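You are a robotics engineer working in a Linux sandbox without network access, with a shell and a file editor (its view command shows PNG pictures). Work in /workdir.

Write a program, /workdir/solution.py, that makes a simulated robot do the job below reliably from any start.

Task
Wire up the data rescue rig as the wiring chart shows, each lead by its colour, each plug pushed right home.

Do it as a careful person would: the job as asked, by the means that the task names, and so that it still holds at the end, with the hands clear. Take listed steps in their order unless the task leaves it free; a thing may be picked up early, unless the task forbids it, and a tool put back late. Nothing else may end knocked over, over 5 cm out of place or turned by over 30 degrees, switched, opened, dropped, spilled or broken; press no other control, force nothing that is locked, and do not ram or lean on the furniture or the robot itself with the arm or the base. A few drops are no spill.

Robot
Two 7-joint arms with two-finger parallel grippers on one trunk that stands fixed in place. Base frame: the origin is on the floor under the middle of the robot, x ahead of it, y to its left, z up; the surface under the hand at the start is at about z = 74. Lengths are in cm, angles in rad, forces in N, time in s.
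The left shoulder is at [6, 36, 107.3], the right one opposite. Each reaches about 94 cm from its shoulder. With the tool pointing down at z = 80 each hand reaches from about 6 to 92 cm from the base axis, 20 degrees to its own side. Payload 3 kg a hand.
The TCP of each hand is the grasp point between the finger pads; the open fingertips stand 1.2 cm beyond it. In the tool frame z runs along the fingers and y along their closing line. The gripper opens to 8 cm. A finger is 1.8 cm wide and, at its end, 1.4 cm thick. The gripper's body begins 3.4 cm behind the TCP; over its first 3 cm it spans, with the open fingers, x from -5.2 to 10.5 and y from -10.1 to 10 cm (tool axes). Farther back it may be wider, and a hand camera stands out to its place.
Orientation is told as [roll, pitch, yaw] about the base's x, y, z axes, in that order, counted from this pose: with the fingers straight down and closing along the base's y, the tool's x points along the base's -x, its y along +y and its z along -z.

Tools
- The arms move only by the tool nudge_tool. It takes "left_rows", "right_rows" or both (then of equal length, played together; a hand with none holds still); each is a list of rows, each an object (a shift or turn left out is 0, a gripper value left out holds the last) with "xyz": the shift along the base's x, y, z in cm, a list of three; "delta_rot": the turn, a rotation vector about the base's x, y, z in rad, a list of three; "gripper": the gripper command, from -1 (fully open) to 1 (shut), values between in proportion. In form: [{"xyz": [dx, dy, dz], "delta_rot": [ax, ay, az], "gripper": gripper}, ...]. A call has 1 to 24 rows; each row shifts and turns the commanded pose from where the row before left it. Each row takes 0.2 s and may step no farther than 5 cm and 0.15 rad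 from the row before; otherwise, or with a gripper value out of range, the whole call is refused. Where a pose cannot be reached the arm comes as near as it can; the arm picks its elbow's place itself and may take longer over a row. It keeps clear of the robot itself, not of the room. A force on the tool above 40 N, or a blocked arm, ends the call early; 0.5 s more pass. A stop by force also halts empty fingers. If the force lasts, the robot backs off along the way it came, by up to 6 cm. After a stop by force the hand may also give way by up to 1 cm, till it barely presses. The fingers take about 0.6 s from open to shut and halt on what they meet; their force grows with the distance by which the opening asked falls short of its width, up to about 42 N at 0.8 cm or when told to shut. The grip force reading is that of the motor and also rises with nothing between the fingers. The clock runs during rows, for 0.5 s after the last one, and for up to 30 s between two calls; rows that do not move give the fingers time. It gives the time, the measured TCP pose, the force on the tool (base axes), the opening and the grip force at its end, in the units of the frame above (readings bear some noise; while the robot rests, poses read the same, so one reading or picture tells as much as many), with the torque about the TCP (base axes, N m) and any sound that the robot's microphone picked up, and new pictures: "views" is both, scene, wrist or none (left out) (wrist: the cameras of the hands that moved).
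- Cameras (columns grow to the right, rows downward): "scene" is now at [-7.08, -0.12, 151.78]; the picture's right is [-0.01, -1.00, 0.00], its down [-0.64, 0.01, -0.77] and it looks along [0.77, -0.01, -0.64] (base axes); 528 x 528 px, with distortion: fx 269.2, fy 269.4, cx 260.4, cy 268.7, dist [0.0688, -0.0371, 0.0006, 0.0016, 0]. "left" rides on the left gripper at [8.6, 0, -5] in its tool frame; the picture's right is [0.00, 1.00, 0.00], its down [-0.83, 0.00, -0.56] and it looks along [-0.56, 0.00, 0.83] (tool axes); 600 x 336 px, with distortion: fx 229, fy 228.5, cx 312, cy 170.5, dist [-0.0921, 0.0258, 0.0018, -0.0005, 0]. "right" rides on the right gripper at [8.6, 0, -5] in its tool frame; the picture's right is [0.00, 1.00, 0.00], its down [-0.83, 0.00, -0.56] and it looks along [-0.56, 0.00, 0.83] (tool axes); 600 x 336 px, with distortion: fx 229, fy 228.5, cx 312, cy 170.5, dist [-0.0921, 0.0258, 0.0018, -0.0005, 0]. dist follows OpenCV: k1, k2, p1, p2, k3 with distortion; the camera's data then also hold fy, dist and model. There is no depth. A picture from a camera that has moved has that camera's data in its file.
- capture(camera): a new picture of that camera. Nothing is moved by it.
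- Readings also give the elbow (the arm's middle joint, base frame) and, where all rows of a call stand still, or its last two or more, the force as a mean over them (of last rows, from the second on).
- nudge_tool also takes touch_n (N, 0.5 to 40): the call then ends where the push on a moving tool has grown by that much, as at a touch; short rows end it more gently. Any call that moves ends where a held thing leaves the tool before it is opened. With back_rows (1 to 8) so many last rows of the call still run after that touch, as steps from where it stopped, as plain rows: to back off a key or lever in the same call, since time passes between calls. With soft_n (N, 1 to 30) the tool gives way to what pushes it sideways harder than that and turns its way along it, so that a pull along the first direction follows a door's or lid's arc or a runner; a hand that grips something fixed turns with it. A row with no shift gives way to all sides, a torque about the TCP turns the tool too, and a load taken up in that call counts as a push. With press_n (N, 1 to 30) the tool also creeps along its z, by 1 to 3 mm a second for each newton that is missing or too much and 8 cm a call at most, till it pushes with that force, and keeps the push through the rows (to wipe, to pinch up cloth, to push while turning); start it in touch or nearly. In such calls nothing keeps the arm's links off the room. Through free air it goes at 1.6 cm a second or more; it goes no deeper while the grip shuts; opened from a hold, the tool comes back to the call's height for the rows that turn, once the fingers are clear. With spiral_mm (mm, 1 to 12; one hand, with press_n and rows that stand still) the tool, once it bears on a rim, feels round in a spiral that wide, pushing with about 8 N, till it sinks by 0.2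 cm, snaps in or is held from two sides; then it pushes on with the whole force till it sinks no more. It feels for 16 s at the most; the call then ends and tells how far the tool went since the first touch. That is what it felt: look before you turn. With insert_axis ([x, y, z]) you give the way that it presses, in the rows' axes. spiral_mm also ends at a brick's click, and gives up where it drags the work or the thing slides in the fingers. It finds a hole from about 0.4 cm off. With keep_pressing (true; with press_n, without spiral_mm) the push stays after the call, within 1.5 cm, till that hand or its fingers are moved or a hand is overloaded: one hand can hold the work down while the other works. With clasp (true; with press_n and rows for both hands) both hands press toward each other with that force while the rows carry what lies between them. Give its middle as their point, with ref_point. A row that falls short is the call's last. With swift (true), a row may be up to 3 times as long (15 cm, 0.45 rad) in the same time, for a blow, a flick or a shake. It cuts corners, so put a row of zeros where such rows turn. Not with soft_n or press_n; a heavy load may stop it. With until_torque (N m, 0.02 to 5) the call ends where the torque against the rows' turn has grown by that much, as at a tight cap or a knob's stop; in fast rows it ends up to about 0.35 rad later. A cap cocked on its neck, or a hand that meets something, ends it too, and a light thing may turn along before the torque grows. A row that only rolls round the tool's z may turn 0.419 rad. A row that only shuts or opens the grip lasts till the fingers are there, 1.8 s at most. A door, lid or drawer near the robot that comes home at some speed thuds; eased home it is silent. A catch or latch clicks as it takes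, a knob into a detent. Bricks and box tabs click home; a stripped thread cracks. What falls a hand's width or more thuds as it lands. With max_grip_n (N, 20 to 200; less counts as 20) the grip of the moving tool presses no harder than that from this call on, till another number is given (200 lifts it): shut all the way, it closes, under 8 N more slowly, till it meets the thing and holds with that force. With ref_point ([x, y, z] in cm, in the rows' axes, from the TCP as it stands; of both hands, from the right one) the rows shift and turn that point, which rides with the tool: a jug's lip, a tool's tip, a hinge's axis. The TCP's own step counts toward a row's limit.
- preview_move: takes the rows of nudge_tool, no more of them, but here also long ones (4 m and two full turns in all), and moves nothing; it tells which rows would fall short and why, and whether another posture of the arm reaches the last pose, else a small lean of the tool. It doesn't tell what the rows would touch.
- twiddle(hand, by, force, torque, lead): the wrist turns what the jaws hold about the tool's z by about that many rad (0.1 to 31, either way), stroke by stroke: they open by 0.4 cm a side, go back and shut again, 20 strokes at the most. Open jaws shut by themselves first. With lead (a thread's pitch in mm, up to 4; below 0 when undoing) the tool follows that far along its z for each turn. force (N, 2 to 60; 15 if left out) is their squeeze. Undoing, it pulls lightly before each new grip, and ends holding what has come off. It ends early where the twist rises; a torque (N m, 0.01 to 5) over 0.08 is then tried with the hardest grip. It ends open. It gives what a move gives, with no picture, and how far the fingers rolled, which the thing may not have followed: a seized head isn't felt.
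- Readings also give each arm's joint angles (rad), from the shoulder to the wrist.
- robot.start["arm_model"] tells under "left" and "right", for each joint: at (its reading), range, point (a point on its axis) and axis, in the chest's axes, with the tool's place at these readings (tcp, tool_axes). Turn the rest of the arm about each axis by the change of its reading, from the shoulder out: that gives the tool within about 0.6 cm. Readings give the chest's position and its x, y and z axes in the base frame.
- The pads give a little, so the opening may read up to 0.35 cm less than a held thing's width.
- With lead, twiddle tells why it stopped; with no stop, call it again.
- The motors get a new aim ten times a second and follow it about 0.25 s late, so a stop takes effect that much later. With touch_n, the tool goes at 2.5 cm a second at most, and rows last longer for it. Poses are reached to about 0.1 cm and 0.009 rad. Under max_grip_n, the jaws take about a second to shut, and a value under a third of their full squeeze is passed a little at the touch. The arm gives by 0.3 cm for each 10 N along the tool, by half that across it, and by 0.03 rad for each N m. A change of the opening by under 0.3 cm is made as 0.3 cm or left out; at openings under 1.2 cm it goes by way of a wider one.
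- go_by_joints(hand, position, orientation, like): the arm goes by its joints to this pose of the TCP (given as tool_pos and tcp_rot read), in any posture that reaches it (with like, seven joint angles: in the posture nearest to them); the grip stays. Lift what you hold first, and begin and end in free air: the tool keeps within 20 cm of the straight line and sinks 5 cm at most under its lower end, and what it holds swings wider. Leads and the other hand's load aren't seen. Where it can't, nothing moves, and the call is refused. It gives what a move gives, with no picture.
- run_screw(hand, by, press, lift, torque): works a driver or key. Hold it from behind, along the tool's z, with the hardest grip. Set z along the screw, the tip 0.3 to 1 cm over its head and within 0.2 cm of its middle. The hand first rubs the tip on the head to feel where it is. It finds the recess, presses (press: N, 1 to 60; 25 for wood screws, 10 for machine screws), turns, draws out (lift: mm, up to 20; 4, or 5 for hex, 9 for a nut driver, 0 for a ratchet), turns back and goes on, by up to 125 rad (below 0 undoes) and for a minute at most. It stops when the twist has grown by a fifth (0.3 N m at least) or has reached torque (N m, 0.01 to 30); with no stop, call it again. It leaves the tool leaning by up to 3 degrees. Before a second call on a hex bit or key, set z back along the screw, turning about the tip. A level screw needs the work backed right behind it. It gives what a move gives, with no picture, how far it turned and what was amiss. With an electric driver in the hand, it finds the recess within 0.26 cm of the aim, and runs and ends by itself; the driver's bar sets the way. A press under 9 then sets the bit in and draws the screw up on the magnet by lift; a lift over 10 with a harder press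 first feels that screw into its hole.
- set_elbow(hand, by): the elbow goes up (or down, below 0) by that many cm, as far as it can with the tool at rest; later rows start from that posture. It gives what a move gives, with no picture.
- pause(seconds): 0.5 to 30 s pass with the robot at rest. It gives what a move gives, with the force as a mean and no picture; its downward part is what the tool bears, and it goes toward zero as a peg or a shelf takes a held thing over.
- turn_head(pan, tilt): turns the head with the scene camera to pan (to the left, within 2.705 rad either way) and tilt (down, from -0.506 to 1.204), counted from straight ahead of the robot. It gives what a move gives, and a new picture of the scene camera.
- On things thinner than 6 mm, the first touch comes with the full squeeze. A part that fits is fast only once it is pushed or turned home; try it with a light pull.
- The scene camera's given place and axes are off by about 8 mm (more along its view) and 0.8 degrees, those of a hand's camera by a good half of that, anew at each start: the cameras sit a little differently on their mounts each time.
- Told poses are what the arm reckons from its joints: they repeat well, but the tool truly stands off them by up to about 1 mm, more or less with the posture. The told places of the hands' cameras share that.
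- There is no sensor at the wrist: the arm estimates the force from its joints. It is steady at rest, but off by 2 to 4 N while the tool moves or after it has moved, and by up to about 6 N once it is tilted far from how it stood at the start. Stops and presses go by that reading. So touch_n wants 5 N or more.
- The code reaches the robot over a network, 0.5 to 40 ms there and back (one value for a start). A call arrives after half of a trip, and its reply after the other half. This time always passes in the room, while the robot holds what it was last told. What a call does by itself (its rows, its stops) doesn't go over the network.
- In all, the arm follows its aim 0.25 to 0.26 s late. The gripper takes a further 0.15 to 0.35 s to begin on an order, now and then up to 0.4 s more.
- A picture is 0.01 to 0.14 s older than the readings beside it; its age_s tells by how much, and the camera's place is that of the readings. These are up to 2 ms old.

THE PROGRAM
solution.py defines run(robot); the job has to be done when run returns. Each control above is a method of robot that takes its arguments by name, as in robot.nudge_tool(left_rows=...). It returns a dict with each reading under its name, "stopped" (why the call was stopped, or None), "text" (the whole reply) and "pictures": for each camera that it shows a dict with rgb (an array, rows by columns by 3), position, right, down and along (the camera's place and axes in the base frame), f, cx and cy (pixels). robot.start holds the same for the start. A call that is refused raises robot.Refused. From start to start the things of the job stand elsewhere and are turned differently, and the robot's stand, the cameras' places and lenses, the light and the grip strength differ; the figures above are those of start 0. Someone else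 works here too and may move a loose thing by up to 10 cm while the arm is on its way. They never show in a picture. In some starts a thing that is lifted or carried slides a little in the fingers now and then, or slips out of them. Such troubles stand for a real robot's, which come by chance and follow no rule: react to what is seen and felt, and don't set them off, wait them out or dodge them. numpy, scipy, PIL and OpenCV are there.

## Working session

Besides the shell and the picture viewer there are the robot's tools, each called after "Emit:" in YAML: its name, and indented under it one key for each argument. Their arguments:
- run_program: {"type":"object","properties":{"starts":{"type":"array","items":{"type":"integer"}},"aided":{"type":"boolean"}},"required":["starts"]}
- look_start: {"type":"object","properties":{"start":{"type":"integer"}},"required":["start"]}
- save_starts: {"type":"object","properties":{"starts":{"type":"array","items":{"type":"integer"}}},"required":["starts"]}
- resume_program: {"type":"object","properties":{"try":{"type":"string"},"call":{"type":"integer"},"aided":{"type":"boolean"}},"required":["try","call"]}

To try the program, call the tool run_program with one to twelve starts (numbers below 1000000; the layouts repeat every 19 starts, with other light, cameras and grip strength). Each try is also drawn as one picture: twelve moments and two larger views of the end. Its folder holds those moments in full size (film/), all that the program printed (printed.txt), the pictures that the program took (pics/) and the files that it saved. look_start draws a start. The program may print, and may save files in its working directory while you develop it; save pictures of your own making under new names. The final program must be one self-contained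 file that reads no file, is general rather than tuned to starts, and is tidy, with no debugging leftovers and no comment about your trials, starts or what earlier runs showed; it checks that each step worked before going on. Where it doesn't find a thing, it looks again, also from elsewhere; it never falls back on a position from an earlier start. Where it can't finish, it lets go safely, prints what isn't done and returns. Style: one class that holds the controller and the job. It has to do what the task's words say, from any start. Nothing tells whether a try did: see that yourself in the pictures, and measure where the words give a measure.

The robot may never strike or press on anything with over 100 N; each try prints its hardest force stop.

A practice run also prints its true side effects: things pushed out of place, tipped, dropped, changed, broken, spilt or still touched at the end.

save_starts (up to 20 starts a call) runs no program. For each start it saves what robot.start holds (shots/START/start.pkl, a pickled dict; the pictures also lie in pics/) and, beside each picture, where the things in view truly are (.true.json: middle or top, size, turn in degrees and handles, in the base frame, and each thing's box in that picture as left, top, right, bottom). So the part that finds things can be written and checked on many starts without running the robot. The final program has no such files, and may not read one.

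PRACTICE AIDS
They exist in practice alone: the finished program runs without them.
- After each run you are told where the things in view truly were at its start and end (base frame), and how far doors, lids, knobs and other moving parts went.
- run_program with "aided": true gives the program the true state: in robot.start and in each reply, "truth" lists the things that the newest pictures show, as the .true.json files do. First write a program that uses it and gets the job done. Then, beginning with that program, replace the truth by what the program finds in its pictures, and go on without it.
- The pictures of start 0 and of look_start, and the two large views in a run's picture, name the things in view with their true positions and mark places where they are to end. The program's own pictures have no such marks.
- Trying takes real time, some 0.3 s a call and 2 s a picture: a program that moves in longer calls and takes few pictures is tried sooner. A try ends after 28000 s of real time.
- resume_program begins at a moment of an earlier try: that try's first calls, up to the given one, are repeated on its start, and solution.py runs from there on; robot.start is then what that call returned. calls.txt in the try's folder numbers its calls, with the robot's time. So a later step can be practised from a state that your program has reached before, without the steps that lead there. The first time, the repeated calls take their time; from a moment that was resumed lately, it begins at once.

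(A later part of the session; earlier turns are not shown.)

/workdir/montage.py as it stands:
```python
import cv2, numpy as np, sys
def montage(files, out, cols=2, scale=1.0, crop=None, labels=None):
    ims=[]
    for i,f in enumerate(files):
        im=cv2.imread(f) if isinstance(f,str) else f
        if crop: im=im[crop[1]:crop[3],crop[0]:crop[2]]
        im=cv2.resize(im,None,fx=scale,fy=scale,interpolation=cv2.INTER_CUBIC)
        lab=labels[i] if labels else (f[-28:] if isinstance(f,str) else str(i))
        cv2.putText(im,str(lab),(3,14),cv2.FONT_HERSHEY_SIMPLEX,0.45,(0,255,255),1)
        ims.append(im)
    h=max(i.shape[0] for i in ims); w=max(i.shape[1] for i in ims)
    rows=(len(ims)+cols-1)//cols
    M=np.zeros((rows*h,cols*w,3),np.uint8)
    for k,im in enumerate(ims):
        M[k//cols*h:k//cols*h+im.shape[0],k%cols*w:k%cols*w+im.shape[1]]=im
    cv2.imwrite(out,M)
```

View /workdir/v/a.png

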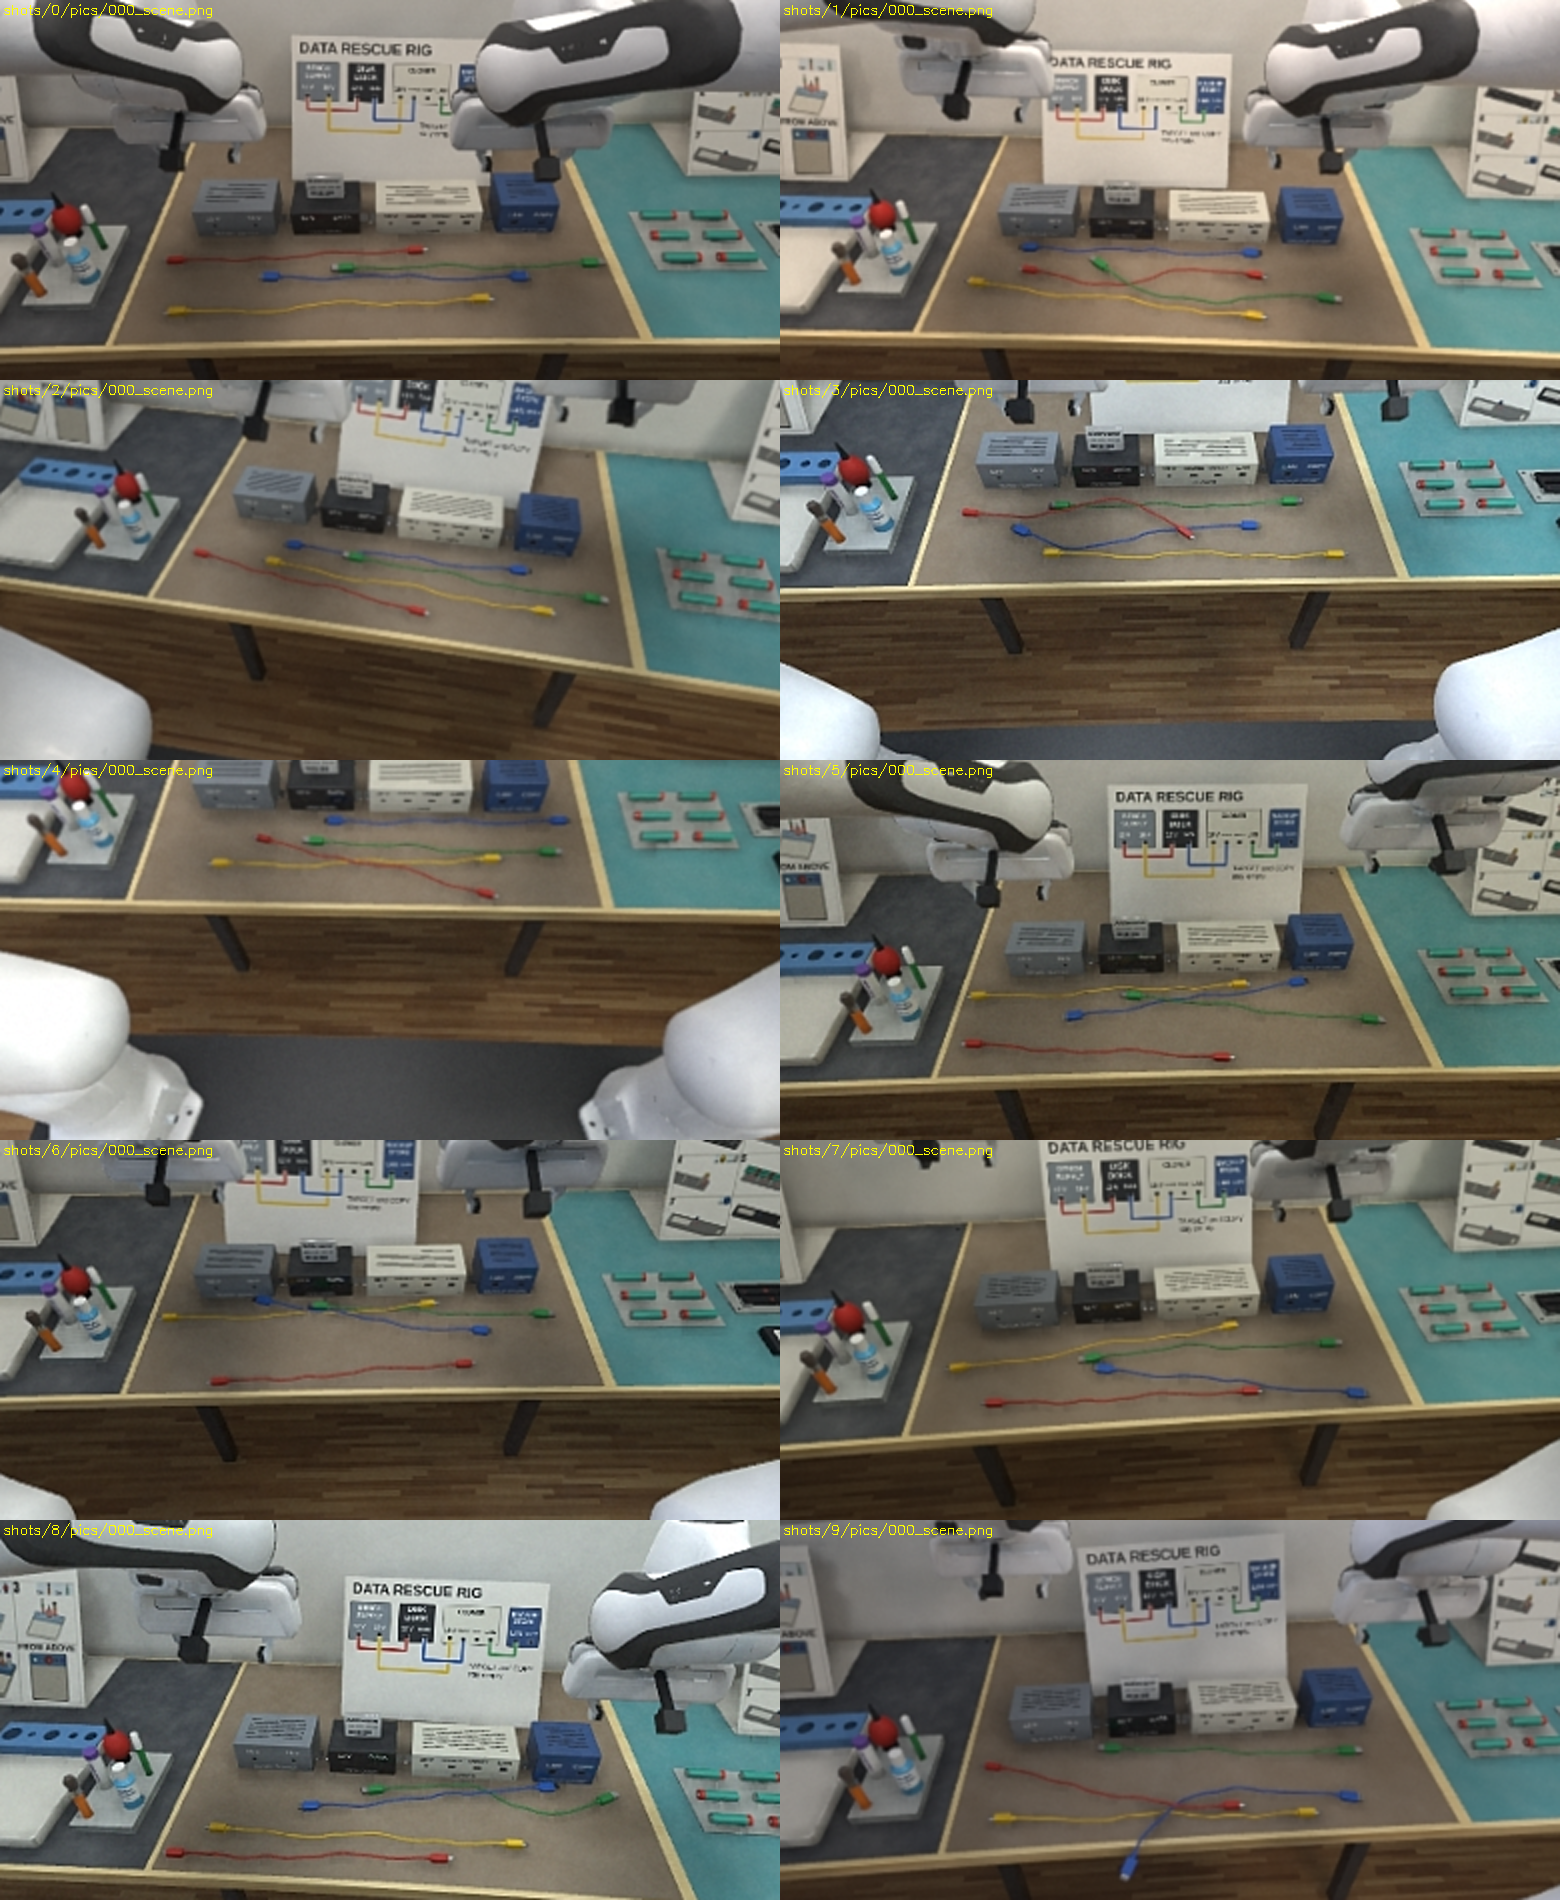

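View /workdir/v/b.png

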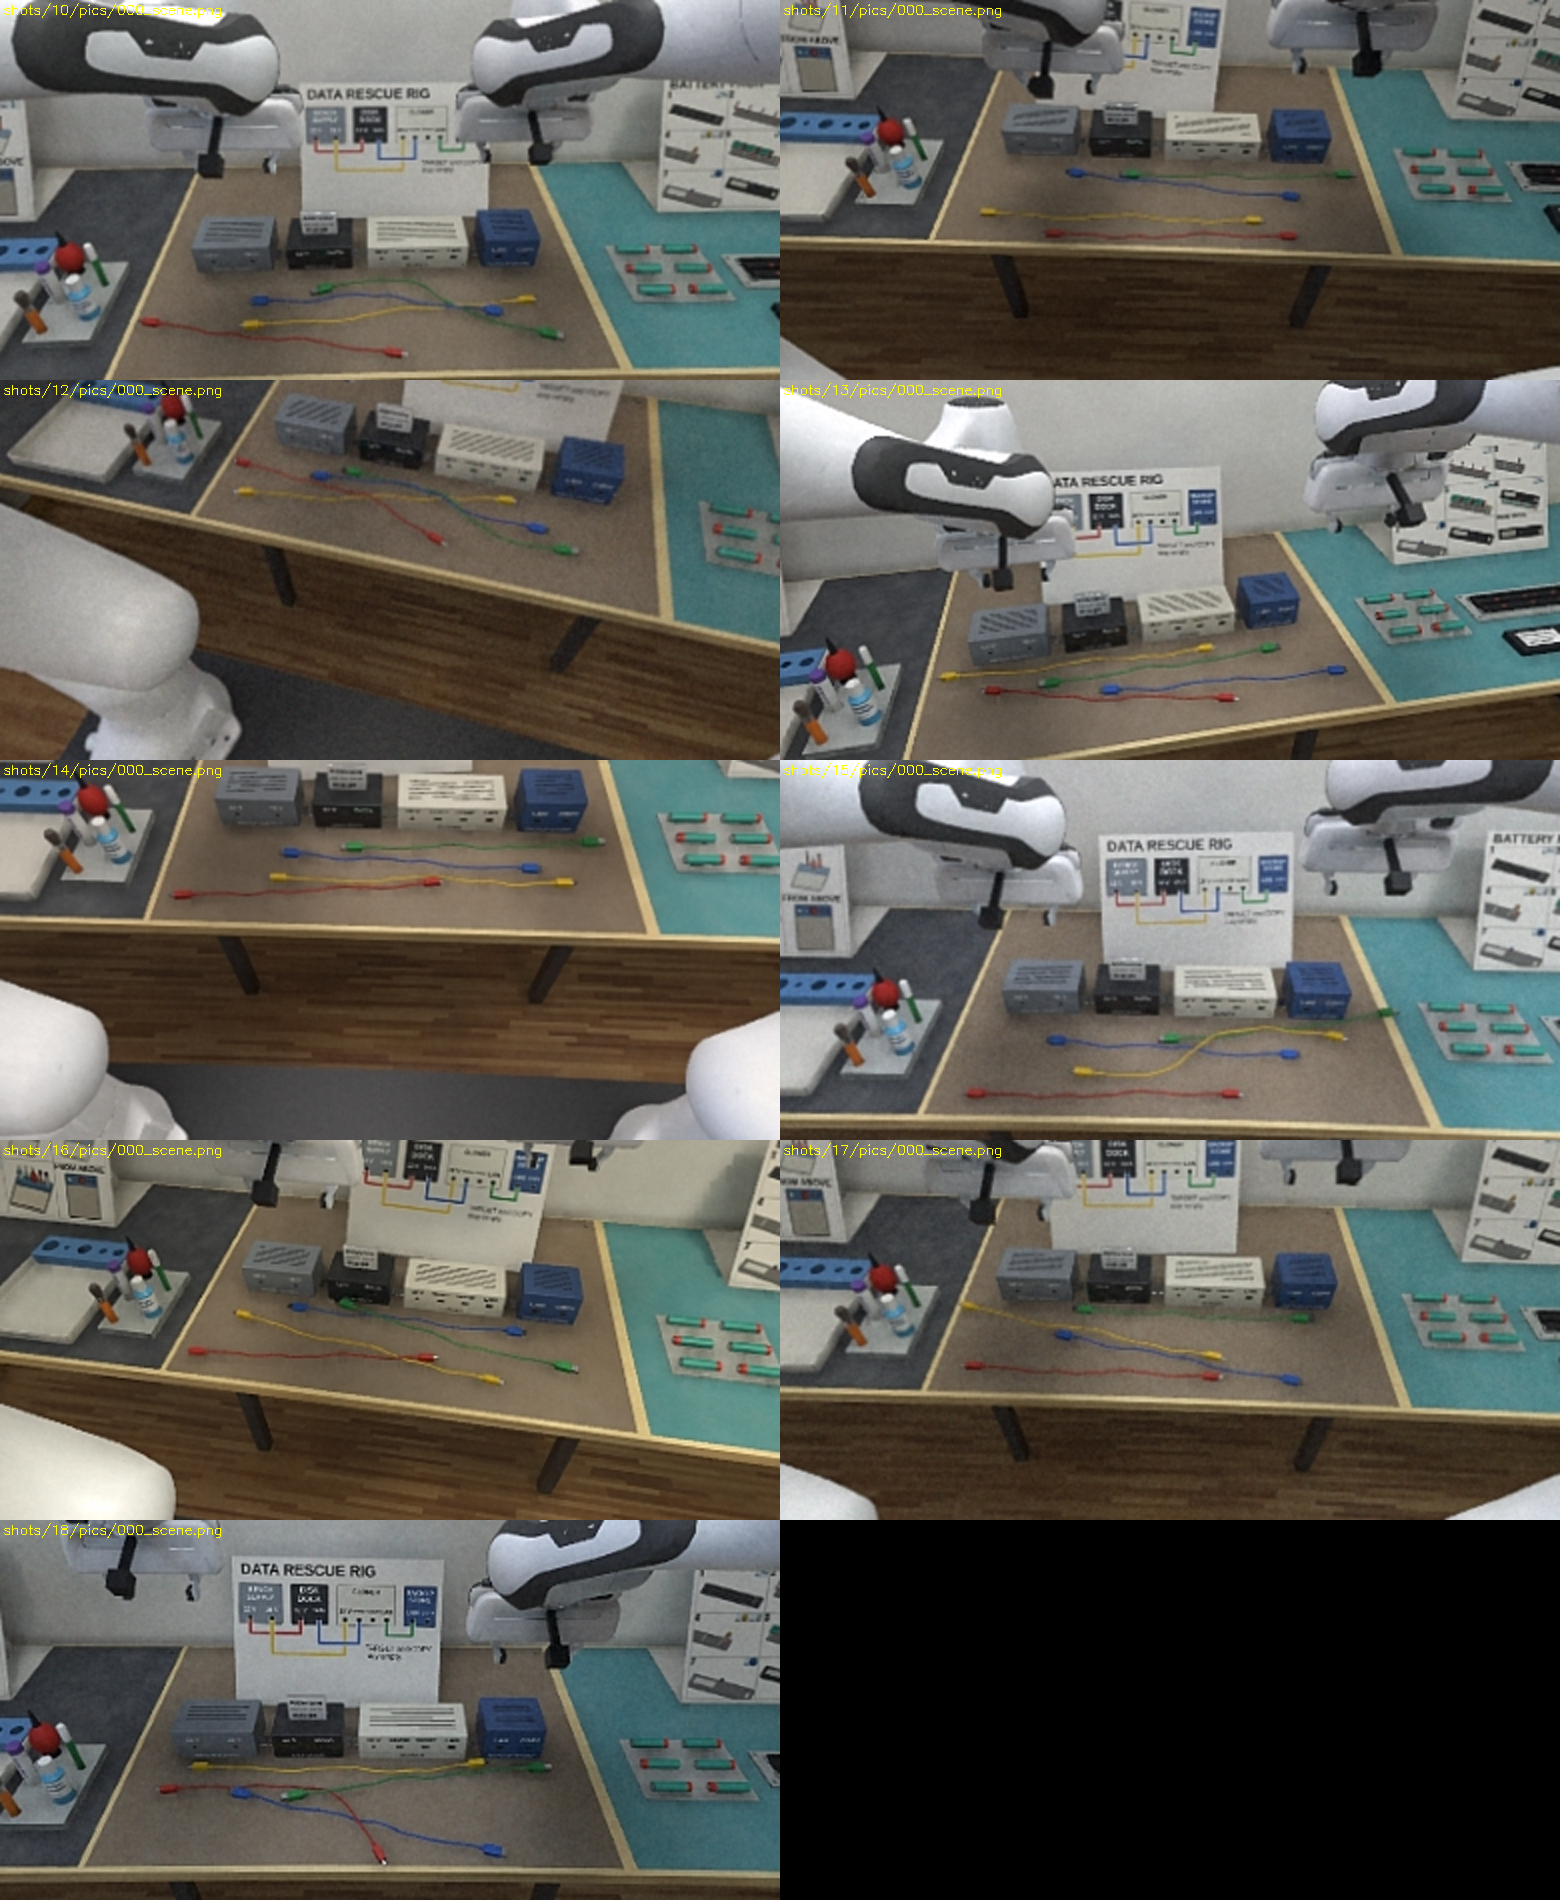

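```bash
cd /workdir; python3 -c "
import json,pickle
for s in range(19):
    d=pickle.load(open(f'shots/{s}/start.pkl','rb'))
    print('start',s,'L',d['left_tool_pos'],d['left_tcp_rot'],'R',d['right_tool_pos'],d['right_tcp_rot'],'chest',d['chest position'],d['chest axes'][0],d['head pan, tilt'])
    t=json.load(open(f'shots/{s}/pics/000_scene.true.json'))
    for th in t['things']:
        if 'plug' in th['name']: print('   ',th['name'],th['centre'],th['size'],th['yaw'],th['tilt'],th['foot_top_z'])
        elif 'lead' in th['name']: pass
        elif s<2: print('   ',th['name'],th['centre'])
    for c in ('scene','left','right'):
        p=d['pictures'][c]; print('     ',c,p['rgb'].shape,p['f'],p['cx'],p['cy'],p['dist'],p['position']) if s<5 else None
"
```

```text
start 0 L [55.58, 25.85, 100.71] [0.0, 0.002, 0.0] R [49.48, -20.08, 103.73] [0.0, 0.002, 0.002] chest [-0.02, -0.0, 107.3] [1.0, 0.0004, 0.0] [-0.012, 0.696]
    red plug [57.6, 36.7, 74.6] [1.2, 1.2, 4.6] 2.0 90 [74.0, 75.2]
    red plug [59.1, -7.3, 74.6] [1.2, 1.2, 4.6] -178.0 90 [74.0, 75.2]
    yellow plug [46.6, 33.2, 74.6] [1.2, 1.2, 4.6] 2.0 90 [74.0, 75.2]
    yellow plug [48.3, -17.8, 74.6] [1.2, 1.2, 4.6] -178.0 90 [74.0, 75.2]
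    blue plug [53.5, 18.8, 74.5] [1.7, 1.0, 4.6] -1.0 90 [74.0, 75.0]
    blue plug [53.0, -25.2, 74.5] [1.7, 1.0, 4.6] 179.0 90 [74.0, 75.0]
    green plug [55.1, 5.7, 74.6] [1.5, 1.3, 5.0] 1.0 90 [74.0, 75.3]
    green plug [55.8, -38.7, 74.6] [1.5, 1.3, 5.0] -179.0 90 [74.0, 75.3]
    cleaning pen [59.9, 49.7, 80.3]
    screen cleaner [53.3, 49.7, 79.6]
    swab tube [56.6, 56.3, 79.7]
    soft brush [50.0, 56.3, 79.9]
      scene (528, 528, 3) 269.2 260.4 268.7 [ 0.0688 -0.0371  0.0006  0.0016  0.    ] [-7.0800e+00 -1.2000e-01  1.5178e+02]
      left (336, 600, 3) 229.0 312.0 170.5 [-0.0921  0.0258  0.0018 -0.0005  0.    ] [ 47.1   25.81 105.82]
      right (336, 600, 3) 229.0 312.0 170.5 [-0.0921  0.0258  0.0018 -0.0005  0.    ] [ 40.87 -20.08 108.75]
start 1 L [58.11, 26.89, 110.46] [0.0, 0.002, 0.0] R [57.36, -20.67, 103.68] [0.0, 0.002, 0.0] chest [-0.01, -0.0, 107.31] [1.0, 0.0004, 0.0] [0.012, 0.665]
    red plug [59.6, 26.4, 74.6] [1.2, 1.2, 4.6] -11.0 90 [74.0, 75.2]
    red plug [59.7, -16.6, 74.6] [1.2, 1.2, 4.6] 171.0 90 [74.0, 75.2]
    yellow plug [56.4, 35.3, 74.6] [1.2, 1.2, 4.6] -7.0 90 [74.0, 75.2]
    yellow plug [50.5, -15.4, 74.6] [1.2, 1.2, 4.6] 173.0 90 [74.0, 75.2]
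    blue plug [65.4, 27.6, 74.5] [1.7, 1.0, 4.6] 0.0 90 [74.0, 75.0]
    blue plug [65.4, -16.4, 74.5] [1.7, 1.0, 4.6] 180.0 90 [74.0, 75.0]
    green plug [61.4, 13.2, 74.7] [1.5, 1.3, 5.0] -38.0 88 [74.0, 75.4]
    green plug [54.8, -29.0, 74.6] [1.5, 1.3, 5.0] 172.0 90 [74.0, 75.3]
    cleaning pen [64.9, 49.7, 80.3]
    screen cleaner [58.3, 49.7, 79.6]
    soft brush [55.0, 56.3, 79.9]
    swab tube [61.6, 56.3, 79.7]
      scene (528, 528, 3) 260.1 260.4 268.7 [ 0.0688 -0.0371  0.0006  0.0016  0.    ] [-6.9500e+00  1.0000e-01  1.5207e+02]
      left (336, 600, 3) 229.0 312.0 170.5 [-0.0921  0.0258  0.0018 -0.0005  0.    ] [ 49.36  26.93 115.58]
      right (336, 600, 3) 229.0 312.0 170.5 [-0.0921  0.0258  0.0018 -0.0005  0.    ] [ 48.75 -20.68 108.7 ]
start 2 L [52.75, 25.82, 105.44] [0.0, -0.002, 0.002] R [61.33, -18.55, 106.99] [0.0, 0.0, 0.002] chest [-0.0, 0.01, 107.28] [1.0, 0.0004, 0.0] [0.162, 0.829]
    red plug [52.3, 47.3, 74.6] [1.2, 1.2, 4.6] -9.0 90 [74.0, 75.2]
    red plug [45.8, 3.7, 74.6] [1.2, 1.2, 4.6] 171.0 90 [74.0, 75.2]
    yellow plug [52.7, 32.8, 74.6] [1.2, 1.2, 4.6] -4.0 90 [74.0, 75.2]
    yellow plug [49.5, -18.2, 74.6] [1.2, 1.2, 4.6] 176.0 90 [74.0, 75.2]
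    blue plug [57.7, 30.0, 74.5] [1.7, 1.0, 4.6] 1.0 90 [74.0, 75.0]
    blue plug [58.4, -14.0, 74.5] [1.7, 1.0, 4.6] -179.0 90 [74.0, 75.0]
    green plug [56.3, 17.4, 74.6] [1.5, 1.3, 5.0] -3.0 90 [74.0, 75.3]
    green plug [53.8, -26.9, 74.6] [1.5, 1.3, 5.0] 177.0 90 [74.0, 75.3]
      scene (528, 528, 3) 254.3 260.4 268.7 [ 0.0688 -0.0371  0.0006  0.0016  0.    ] [ -7.88   1.38 150.58]
      left (336, 600, 3) 229.0 312.0 170.5 [-0.0921  0.0258  0.0018 -0.0005  0.    ] [ 44.16  25.92 110.51]
      right (336, 600, 3) 229.0 312.0 170.5 [-0.0921  0.0258  0.0018 -0.0005  0.    ] [ 52.71 -18.56 112.01]
start 3 L [52.02, 16.24, 102.94] [0.0, 0.002, 0.0] R [53.99, -30.4, 100.84] [0.002, 0.0, -0.003] chest [-0.0, 0.01, 107.3] [1.0, 0.0, 0.0] [-0.019, 0.935]
    red plug [56.9, 35.4, 74.6] [1.2, 1.2, 4.6] -7.0 90 [74.0, 75.2]
    red plug [51.2, -5.5, 74.8] [1.2, 1.2, 4.6] 140.0 85 [73.9, 75.7]
    yellow plug [47.2, 19.0, 74.6] [1.2, 1.2, 4.6] -2.0 90 [74.0, 75.2]
    yellow plug [45.7, -32.0, 74.6] [1.2, 1.2, 4.6] 178.0 90 [74.0, 75.2]
    blue plug [52.5, 25.1, 74.5] [1.7, 1.0, 4.6] -27.0 90 [74.0, 75.0]
    blue plug [52.8, -17.6, 74.5] [1.7, 1.0, 4.6] 177.0 90 [74.0, 75.0]
    green plug [58.3, 18.2, 74.6] [1.5, 1.3, 5.0] 0.0 90 [74.0, 75.3]
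    green plug [58.5, -26.2, 74.6] [1.5, 1.3, 5.0] -180.0 90 [74.0, 75.3]
      scene (528, 528, 3) 260.2 260.4 268.7 [ 0.0688 -0.0371  0.0006  0.0016  0.    ] [ -8.42  -0.15 149.7 ]
      left (336, 600, 3) 229.0 312.0 170.5 [-0.0921  0.0258  0.0018 -0.0005  0.    ] [ 43.33  16.3  108.02]
      right (336, 600, 3) 229.0 312.0 170.5 [-0.0921  0.0258  0.0018 -0.0005  0.    ] [ 45.37 -30.37 105.87]
start 4 L [51.25, 27.19, 110.7] [0.0, 0.0, 0.0] R [57.57, -18.31, 103.64] [0.0, 0.0, 0.002] chest [0.0, -0.0, 107.3] [1.0, 0.0004, 0.0] [0.033, 1.033]
    red plug [55.5, 25.3, 74.6] [1.2, 1.2, 4.6] -15.0 90 [74.0, 75.2]
    red plug [43.4, -16.8, 74.6] [1.2, 1.2, 4.6] 163.0 90 [74.0, 75.2]
    yellow plug [49.4, 32.5, 74.6] [1.2, 1.2, 4.6] 2.0 90 [74.0, 75.2]
    yellow plug [51.4, -18.5, 74.6] [1.2, 1.2, 4.6] -178.0 90 [74.0, 75.2]
    blue plug [60.6, 11.7, 74.5] [1.7, 1.0, 4.6] 1.0 90 [74.0, 75.0]
    blue plug [61.1, -32.3, 74.5] [1.7, 1.0, 4.6] -179.0 90 [74.0, 75.0]
    green plug [55.2, 15.2, 74.6] [1.5, 1.3, 5.0] -3.0 90 [74.0, 75.3]
    green plug [53.1, -29.2, 74.6] [1.5, 1.3, 5.0] 177.0 90 [74.0, 75.3]
      scene (528, 528, 3) 250.3 260.4 268.7 [ 0.0688 -0.0371  0.0006  0.0016  0.    ] [ -9.1    0.24 148.95]
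      left (336, 600, 3) 229.0 312.0 170.5 [-0.0921  0.0258  0.0018 -0.0005  0.    ] [ 42.69  27.29 115.8 ]
      right (336, 600, 3) 229.0 312.0 170.5 [-0.0921  0.0258  0.0018 -0.0005  0.    ] [ 48.97 -18.33 108.64]
start 5 L [55.3, 21.84, 102.16] [0.0, 0.0, 0.0] R [53.54, -36.65, 107.56] [0.0, 0.0, 0.001] chest [-0.0, 0.0, 107.31] [1.0, 0.0004, 0.0] [-0.021, 0.742]
    red plug [47.3, 32.4, 74.6] [1.2, 1.2, 4.6] -5.0 90 [74.0, 75.2]
    red plug [43.2, -11.5, 74.6] [1.2, 1.2, 4.6] 175.0 90 [74.0, 75.2]
    yellow plug [58.3, 34.2, 74.6] [1.2, 1.2, 4.6] 2.0 90 [74.0, 75.2]
    yellow plug [59.9, -16.8, 74.6] [1.2, 1.2, 4.6] -178.0 90 [74.0, 75.2]
    blue plug [53.1, 15.1, 74.5] [1.7, 1.0, 4.6] 9.0 90 [74.0, 75.0]
    blue plug [60.3, -28.3, 74.5] [1.7, 1.0, 4.6] -171.0 90 [74.0, 75.0]
    green plug [57.3, 4.2, 74.7] [1.5, 1.3, 5.0] -9.0 88 [74.0, 75.4]
    green plug [50.8, -39.7, 74.6] [1.5, 1.3, 5.0] 172.0 90 [74.0, 75.3]
start 6 L [59.48, 27.93, 102.22] [0.0, 0.0, 0.0] R [47.98, -19.73, 108.61] [0.0, 0.0, 0.002] chest [0.0, -0.01, 107.3] [1.0, 0.0004, 0.0] [-0.021, 0.848]
    red plug [42.9, 26.2, 74.6] [1.2, 1.2, 4.6] 4.0 90 [74.0, 75.2]
    red plug [45.8, -17.7, 74.6] [1.2, 1.2, 4.6] -176.0 90 [74.0, 75.2]
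    yellow plug [58.0, 38.7, 74.6] [1.2, 1.2, 4.6] 2.0 90 [74.0, 75.2]
    yellow plug [60.7, -12.3, 74.6] [1.2, 1.2, 4.6] -173.0 88 [74.0, 75.3]
    blue plug [62.3, 21.1, 74.5] [1.7, 1.0, 4.6] -14.0 90 [74.0, 75.0]
    blue plug [53.7, -22.0, 74.5] [1.7, 1.0, 4.6] 173.0 90 [74.0, 75.0]
    green plug [60.4, 9.6, 74.6] [1.5, 1.3, 5.0] -4.0 90 [74.0, 75.3]
    green plug [57.6, -34.7, 74.6] [1.5, 1.3, 5.0] 176.0 90 [74.0, 75.3]
start 7 L [63.05, 23.52, 111.02] [0.0, 0.0, 0.0] R [57.42, -28.38, 103.03] [0.0, 0.0, 0.002] chest [0.0, -0.01, 107.29] [1.0, 0.0004, 0.0] [-0.066, 0.794]
    red plug [46.0, 23.9, 74.6] [1.2, 1.2, 4.6] -1.0 90 [74.0, 75.2]
    red plug [45.2, -20.1, 74.6] [1.2, 1.2, 4.6] 179.0 90 [74.0, 75.2]
    yellow plug [54.3, 31.5, 74.6] [1.2, 1.2, 4.6] 7.0 90 [74.0, 75.2]
    yellow plug [60.7, -19.1, 74.6] [1.2, 1.2, 4.6] -173.0 90 [74.0, 75.2]
    blue plug [52.0, 5.2, 74.5] [1.7, 1.0, 4.6] -11.0 90 [74.0, 75.0]
    blue plug [43.8, -38.0, 74.5] [1.7, 1.0, 4.6] 169.0 90 [74.0, 75.0]
    green plug [54.5, 7.6, 74.6] [1.5, 1.3, 5.0] 8.0 90 [74.0, 75.3]
    green plug [55.0, -36.6, 74.6] [1.5, 1.3, 5.0] 177.0 90 [74.0, 75.3]
start 8 L [50.96, 25.07, 110.88] [0.0, 0.0, 0.0] R [53.41, -30.65, 100.83] [0.0, -0.001, 0.0] chest [-0.01, 0.0, 107.29] [1.0, 0.0004, 0.0] [0.059, 0.672]
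    red plug [44.0, 39.0, 74.6] [1.2, 1.2, 4.6] 2.0 90 [74.0, 75.2]
    red plug [45.5, -5.1, 74.6] [1.2, 1.2, 4.6] -178.0 90 [74.0, 75.2]
    yellow plug [49.3, 33.4, 74.6] [1.2, 1.2, 4.6] 0.0 90 [74.0, 75.2]
    yellow plug [49.2, -17.7, 74.6] [1.2, 1.2, 4.6] 180.0 90 [74.0, 75.2]
    blue plug [55.0, 18.1, 74.5] [1.7, 1.0, 4.6] 7.0 90 [74.0, 75.0]
    blue plug [62.2, -25.3, 74.5] [1.7, 1.0, 4.6] -174.0 90 [74.0, 75.0]
    green plug [59.3, 6.8, 74.6] [1.5, 1.3, 5.0] 12.0 90 [74.0, 75.3]
    green plug [60.1, -35.4, 74.6] [1.5, 1.3, 5.0] -153.0 90 [74.0, 75.3]
start 9 L [67.23, 19.19, 105.67] [0.002, 0.0, 0.001] R [56.8, -39.32, 101.65] [0.0, 0.0, 0.0] chest [-0.0, -0.01, 107.3] [1.0, 0.0004, 0.0] [-0.068, 0.745]
    red plug [57.8, 27.1, 74.6] [1.2, 1.2, 4.6] -15.0 90 [74.0, 75.2]
    red plug [46.3, -15.1, 74.6] [1.2, 1.2, 4.6] 180.0 88 [74.0, 75.3]
    yellow plug [46.5, 23.6, 74.6] [1.2, 1.2, 4.6] -3.0 90 [74.0, 75.2]
    yellow plug [44.1, -27.4, 74.6] [1.2, 1.2, 4.6] 177.0 90 [74.0, 75.2]
    blue plug [37.6, 2.7, 72.3] [1.7, 1.0, 4.6] 66.0 54 [70.3, 74.2]
    blue plug [47.0, -35.5, 74.5] [1.7, 1.0, 4.6] 167.0 90 [74.0, 75.0]
    green plug [60.6, 5.7, 74.6] [1.5, 1.3, 5.0] -5.0 90 [74.0, 75.3]
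    green plug [57.0, -38.6, 74.6] [1.5, 1.3, 5.0] 175.0 90 [74.0, 75.3]
start 10 L [52.24, 18.6, 108.89] [0.0, 0.002, 0.0] R [58.51, -23.64, 105.62] [0.0, 0.0, 0.002] chest [0.0, -0.01, 107.32] [1.0, 0.0004, 0.0] [-0.021, 0.644]
    red plug [51.8, 39.0, 74.6] [1.2, 1.2, 4.6] -10.0 90 [74.0, 75.2]
    red plug [44.2, -4.4, 74.6] [1.2, 1.2, 4.6] 170.0 90 [74.0, 75.2]
    yellow plug [50.5, 21.0, 74.6] [1.2, 1.2, 4.6] 5.0 90 [74.0, 75.2]
    yellow plug [54.9, -29.9, 74.6] [1.2, 1.2, 4.6] -177.0 90 [74.0, 75.2]
    blue plug [56.0, 20.3, 74.5] [1.7, 1.0, 4.6] 0.0 90 [74.0, 75.0]
    blue plug [52.6, -23.1, 74.6] [1.7, 1.0, 4.6] 172.0 85 [73.9, 75.3]
    green plug [58.2, 8.7, 74.6] [1.5, 1.3, 5.0] 17.0 90 [74.0, 75.3]
    green plug [47.5, -32.0, 74.6] [1.5, 1.3, 5.0] 163.0 90 [74.0, 75.3]
start 11 L [55.52, 16.79, 103.16] [0.0, 0.0, 0.0] R [51.64, -22.89, 110.9] [0.0, 0.0, 0.0] chest [-0.0, -0.01, 107.3] [1.0, 0.0, 0.0] [0.033, 0.822]
    red plug [47.8, 20.4, 74.6] [1.2, 1.2, 4.6] 2.0 90 [74.0, 75.2]
    red plug [48.9, -23.6, 74.6] [1.2, 1.2, 4.6] -179.0 90 [74.0, 75.2]
    yellow plug [52.3, 33.5, 74.6] [1.2, 1.2, 4.6] 0.0 90 [74.0, 75.2]
    yellow plug [52.3, -17.5, 74.6] [1.2, 1.2, 4.6] -180.0 90 [74.0, 75.2]
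    blue plug [63.4, 18.3, 74.5] [1.7, 1.0, 4.6] -6.0 90 [74.0, 75.0]
    blue plug [58.9, -25.5, 74.5] [1.7, 1.0, 4.6] 174.0 90 [74.0, 75.0]
    green plug [63.2, 6.9, 74.6] [1.5, 1.3, 5.0] 2.0 90 [74.0, 75.3]
    green plug [65.1, -37.5, 74.6] [1.5, 1.3, 5.0] -178.0 90 [74.0, 75.3]
start 12 L [48.97, 26.42, 105.9] [0.0, 0.0, 0.0] R [65.7, -20.63, 108.2] [0.0, 0.0, 0.002] chest [0.0, -0.01, 107.3] [1.0, 0.0004, 0.0] [0.271, 0.956]
    red plug [56.2, 48.9, 74.6] [1.2, 1.2, 4.6] -2.0 90 [74.0, 75.2]
    red plug [47.2, 6.4, 74.6] [1.2, 1.2, 4.6] 156.0 90 [74.0, 75.2]
    yellow plug [48.9, 44.9, 74.6] [1.2, 1.2, 4.6] 13.0 90 [74.0, 75.2]
    yellow plug [59.7, -5.0, 74.6] [1.2, 1.2, 4.6] -176.0 90 [74.0, 75.2]
    blue plug [56.9, 32.0, 74.5] [1.7, 1.0, 4.6] 12.0 90 [74.0, 75.0]
    blue plug [54.4, -11.3, 74.5] [1.7, 1.0, 4.6] 176.0 90 [74.0, 75.0]
    green plug [59.6, 25.9, 74.6] [1.5, 1.3, 5.0] -3.0 90 [74.0, 75.3]
    green plug [50.4, -16.3, 74.6] [1.5, 1.3, 5.0] -177.0 90 [74.0, 75.3]
start 13 L [59.98, 10.95, 101.71] [0.0, 0.0, 0.002] R [54.26, -43.81, 109.35] [0.0, 0.0, 0.0] chest [-0.01, 0.0, 107.29] [1.0, 0.0004, 0.0] [-0.185, 0.609]
    red plug [61.2, 19.6, 74.6] [1.2, 1.2, 4.6] -12.0 90 [74.0, 75.2]
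    red plug [51.8, -23.4, 74.6] [1.2, 1.2, 4.6] 168.0 90 [74.0, 75.2]
    yellow plug [66.3, 28.4, 74.6] [1.2, 1.2, 4.6] -2.0 90 [74.0, 75.2]
    yellow plug [64.5, -22.6, 74.6] [1.2, 1.2, 4.6] 178.0 90 [74.0, 75.2]
    blue plug [57.5, -2.3, 74.5] [1.7, 1.0, 4.6] -6.0 90 [74.0, 75.0]
    blue plug [54.6, -46.2, 74.5] [1.7, 1.0, 4.6] 177.0 90 [74.0, 75.0]
    green plug [61.0, 8.9, 74.6] [1.5, 1.3, 5.0] 2.0 90 [74.0, 75.3]
    green plug [62.2, -35.5, 74.6] [1.5, 1.3, 5.0] -178.0 90 [74.0, 75.3]
start 14 L [54.49, 24.66, 109.26] [0.0, 0.0, 0.0] R [59.94, -22.81, 107.65] [0.0, 0.0, 0.002] chest [-0.0, -0.01, 107.3] [1.0, 0.0004, 0.0] [0.021, 0.988]
    red plug [46.1, 37.4, 74.6] [1.2, 1.2, 4.6] 6.0 90 [74.0, 75.2]
    red plug [50.5, -6.5, 74.6] [1.2, 1.2, 4.6] -171.0 90 [74.0, 75.2]
    yellow plug [50.6, 21.3, 74.6] [1.2, 1.2, 4.6] 0.0 90 [74.0, 75.2]
    yellow plug [51.0, -29.7, 74.6] [1.2, 1.2, 4.6] -179.0 90 [74.0, 75.2]
    blue plug [56.6, 19.7, 74.5] [1.7, 1.0, 4.6] -3.0 90 [74.0, 75.0]
    blue plug [54.3, -24.3, 74.5] [1.7, 1.0, 4.6] 177.0 90 [74.0, 75.0]
    green plug [58.3, 8.2, 74.6] [1.5, 1.3, 5.0] 3.0 90 [74.0, 75.3]
    green plug [60.8, -36.2, 74.6] [1.5, 1.3, 5.0] -177.0 90 [74.0, 75.3]
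start 15 L [54.32, 24.35, 105.76] [0.0, 0.0, 0.002] R [57.72, -27.47, 109.81] [0.0, 0.0, 0.0] chest [-0.01, 0.01, 107.29] [1.0, 0.0004, 0.0] [0.01, 0.665]
    red plug [44.7, 34.2, 74.6] [1.2, 1.2, 4.6] 1.0 90 [74.0, 75.2]
    red plug [45.6, -9.8, 74.6] [1.2, 1.2, 4.6] -179.0 90 [74.0, 75.2]
    yellow plug [49.4, 16.6, 74.6] [1.2, 1.2, 4.6] -3.0 90 [74.0, 75.2]
    yellow plug [59.0, -31.1, 74.6] [1.2, 1.2, 4.6] 168.0 90 [74.0, 75.2]
    blue plug [56.6, 22.5, 74.5] [1.7, 1.0, 4.6] -3.0 90 [74.0, 75.0]
    blue plug [54.6, -21.4, 74.5] [1.7, 1.0, 4.6] -179.0 90 [74.0, 75.0]
    green plug [57.4, 0.7, 74.6] [1.5, 1.3, 5.0] 6.0 90 [74.0, 75.3]
    green plug [65.6, -42.9, 74.6] [1.5, 1.3, 5.0] -167.0 90 [74.0, 75.3]
start 16 L [49.92, 24.65, 109.17] [0.0, 0.0, 0.0] R [67.35, -14.15, 107.56] [0.0, 0.0, 0.002] chest [-0.01, -0.02, 107.3] [1.0, 0.0004, 0.0] [0.162, 0.813]
    red plug [45.8, 47.7, 74.6] [1.2, 1.2, 4.6] 7.0 90 [74.0, 75.2]
    red plug [50.8, 4.0, 74.6] [1.2, 1.2, 4.6] -172.0 89 [74.0, 75.3]
    yellow plug [56.2, 42.1, 74.6] [1.2, 1.2, 4.6] -10.0 90 [74.0, 75.2]
    yellow plug [47.6, -8.2, 74.6] [1.2, 1.2, 4.6] 170.0 90 [74.0, 75.2]
    blue plug [60.1, 31.5, 74.5] [1.7, 1.0, 4.6] 0.0 90 [74.0, 75.0]
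    blue plug [60.0, -12.5, 74.5] [1.7, 1.0, 4.6] 180.0 90 [74.0, 75.0]
    green plug [62.2, 22.0, 74.7] [1.5, 1.3, 5.0] -15.0 88 [74.0, 75.4]
    green plug [52.6, -21.3, 74.6] [1.5, 1.3, 5.0] 170.0 90 [74.0, 75.3]
start 17 L [51.76, 22.81, 106.17] [0.0, -0.002, 0.0] R [57.59, -22.81, 109.56] [0.0, 0.0, 0.002] chest [-0.0, 0.02, 107.3] [1.0, 0.0004, 0.0] [0.021, 0.808]
    red plug [46.4, 35.0, 74.6] [1.2, 1.2, 4.6] -1.0 90 [74.0, 75.2]
    red plug [45.6, -9.0, 74.6] [1.2, 1.2, 4.6] 179.0 90 [74.0, 75.2]
    yellow plug [61.2, 40.2, 74.6] [1.2, 1.2, 4.6] -12.0 90 [74.0, 75.2]
    yellow plug [50.3, -9.7, 74.6] [1.2, 1.2, 4.6] 168.0 90 [74.0, 75.2]
    blue plug [54.3, 19.6, 74.5] [1.7, 1.0, 4.6] -11.0 90 [74.0, 75.0]
    blue plug [45.6, -23.5, 74.5] [1.7, 1.0, 4.6] 169.0 90 [74.0, 75.0]
    green plug [61.1, 16.6, 74.6] [1.5, 1.3, 5.0] -1.0 90 [74.0, 75.3]
    green plug [60.4, -27.8, 74.6] [1.5, 1.3, 5.0] 179.0 90 [74.0, 75.3]
start 18 L [61.6, 32.38, 111.08] [0.0, 0.0, 0.002] R [58.14, -21.58, 102.51] [0.0, 0.0, 0.001] chest [0.0, 0.0, 107.32] [1.0, 0.0004, 0.0] [0.016, 0.703]
    red plug [55.7, 38.3, 74.6] [1.2, 1.2, 4.6] 8.0 90 [74.0, 75.2]
    red plug [42.7, 1.0, 74.6] [1.2, 1.2, 4.6] 118.0 88 [74.0, 75.3]
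    yellow plug [61.0, 34.1, 74.6] [1.2, 1.2, 4.6] 1.0 90 [74.0, 75.2]
    yellow plug [62.0, -16.8, 74.6] [1.2, 1.2, 4.6] -172.0 90 [74.0, 75.2]
    blue plug [54.9, 25.5, 74.5] [1.7, 1.0, 4.6] -15.0 90 [74.0, 75.0]
    blue plug [43.7, -17.1, 74.5] [1.7, 1.0, 4.6] 165.0 90 [74.0, 75.0]
    green plug [54.3, 16.0, 74.7] [1.5, 1.3, 5.0] 11.0 88 [74.0, 75.4]
    green plug [61.0, -27.8, 74.6] [1.5, 1.3, 5.0] -179.0 90 [74.0, 75.3]
```

```bash
cd /workdir; python3 -c "
from montage import *
montage([f'shots/{i}/pics/000_{c}.png' for i in (0,3,8) for c in ('right','left')],'v/a.png',2,1.6)
"
```

```text
(no output)
```

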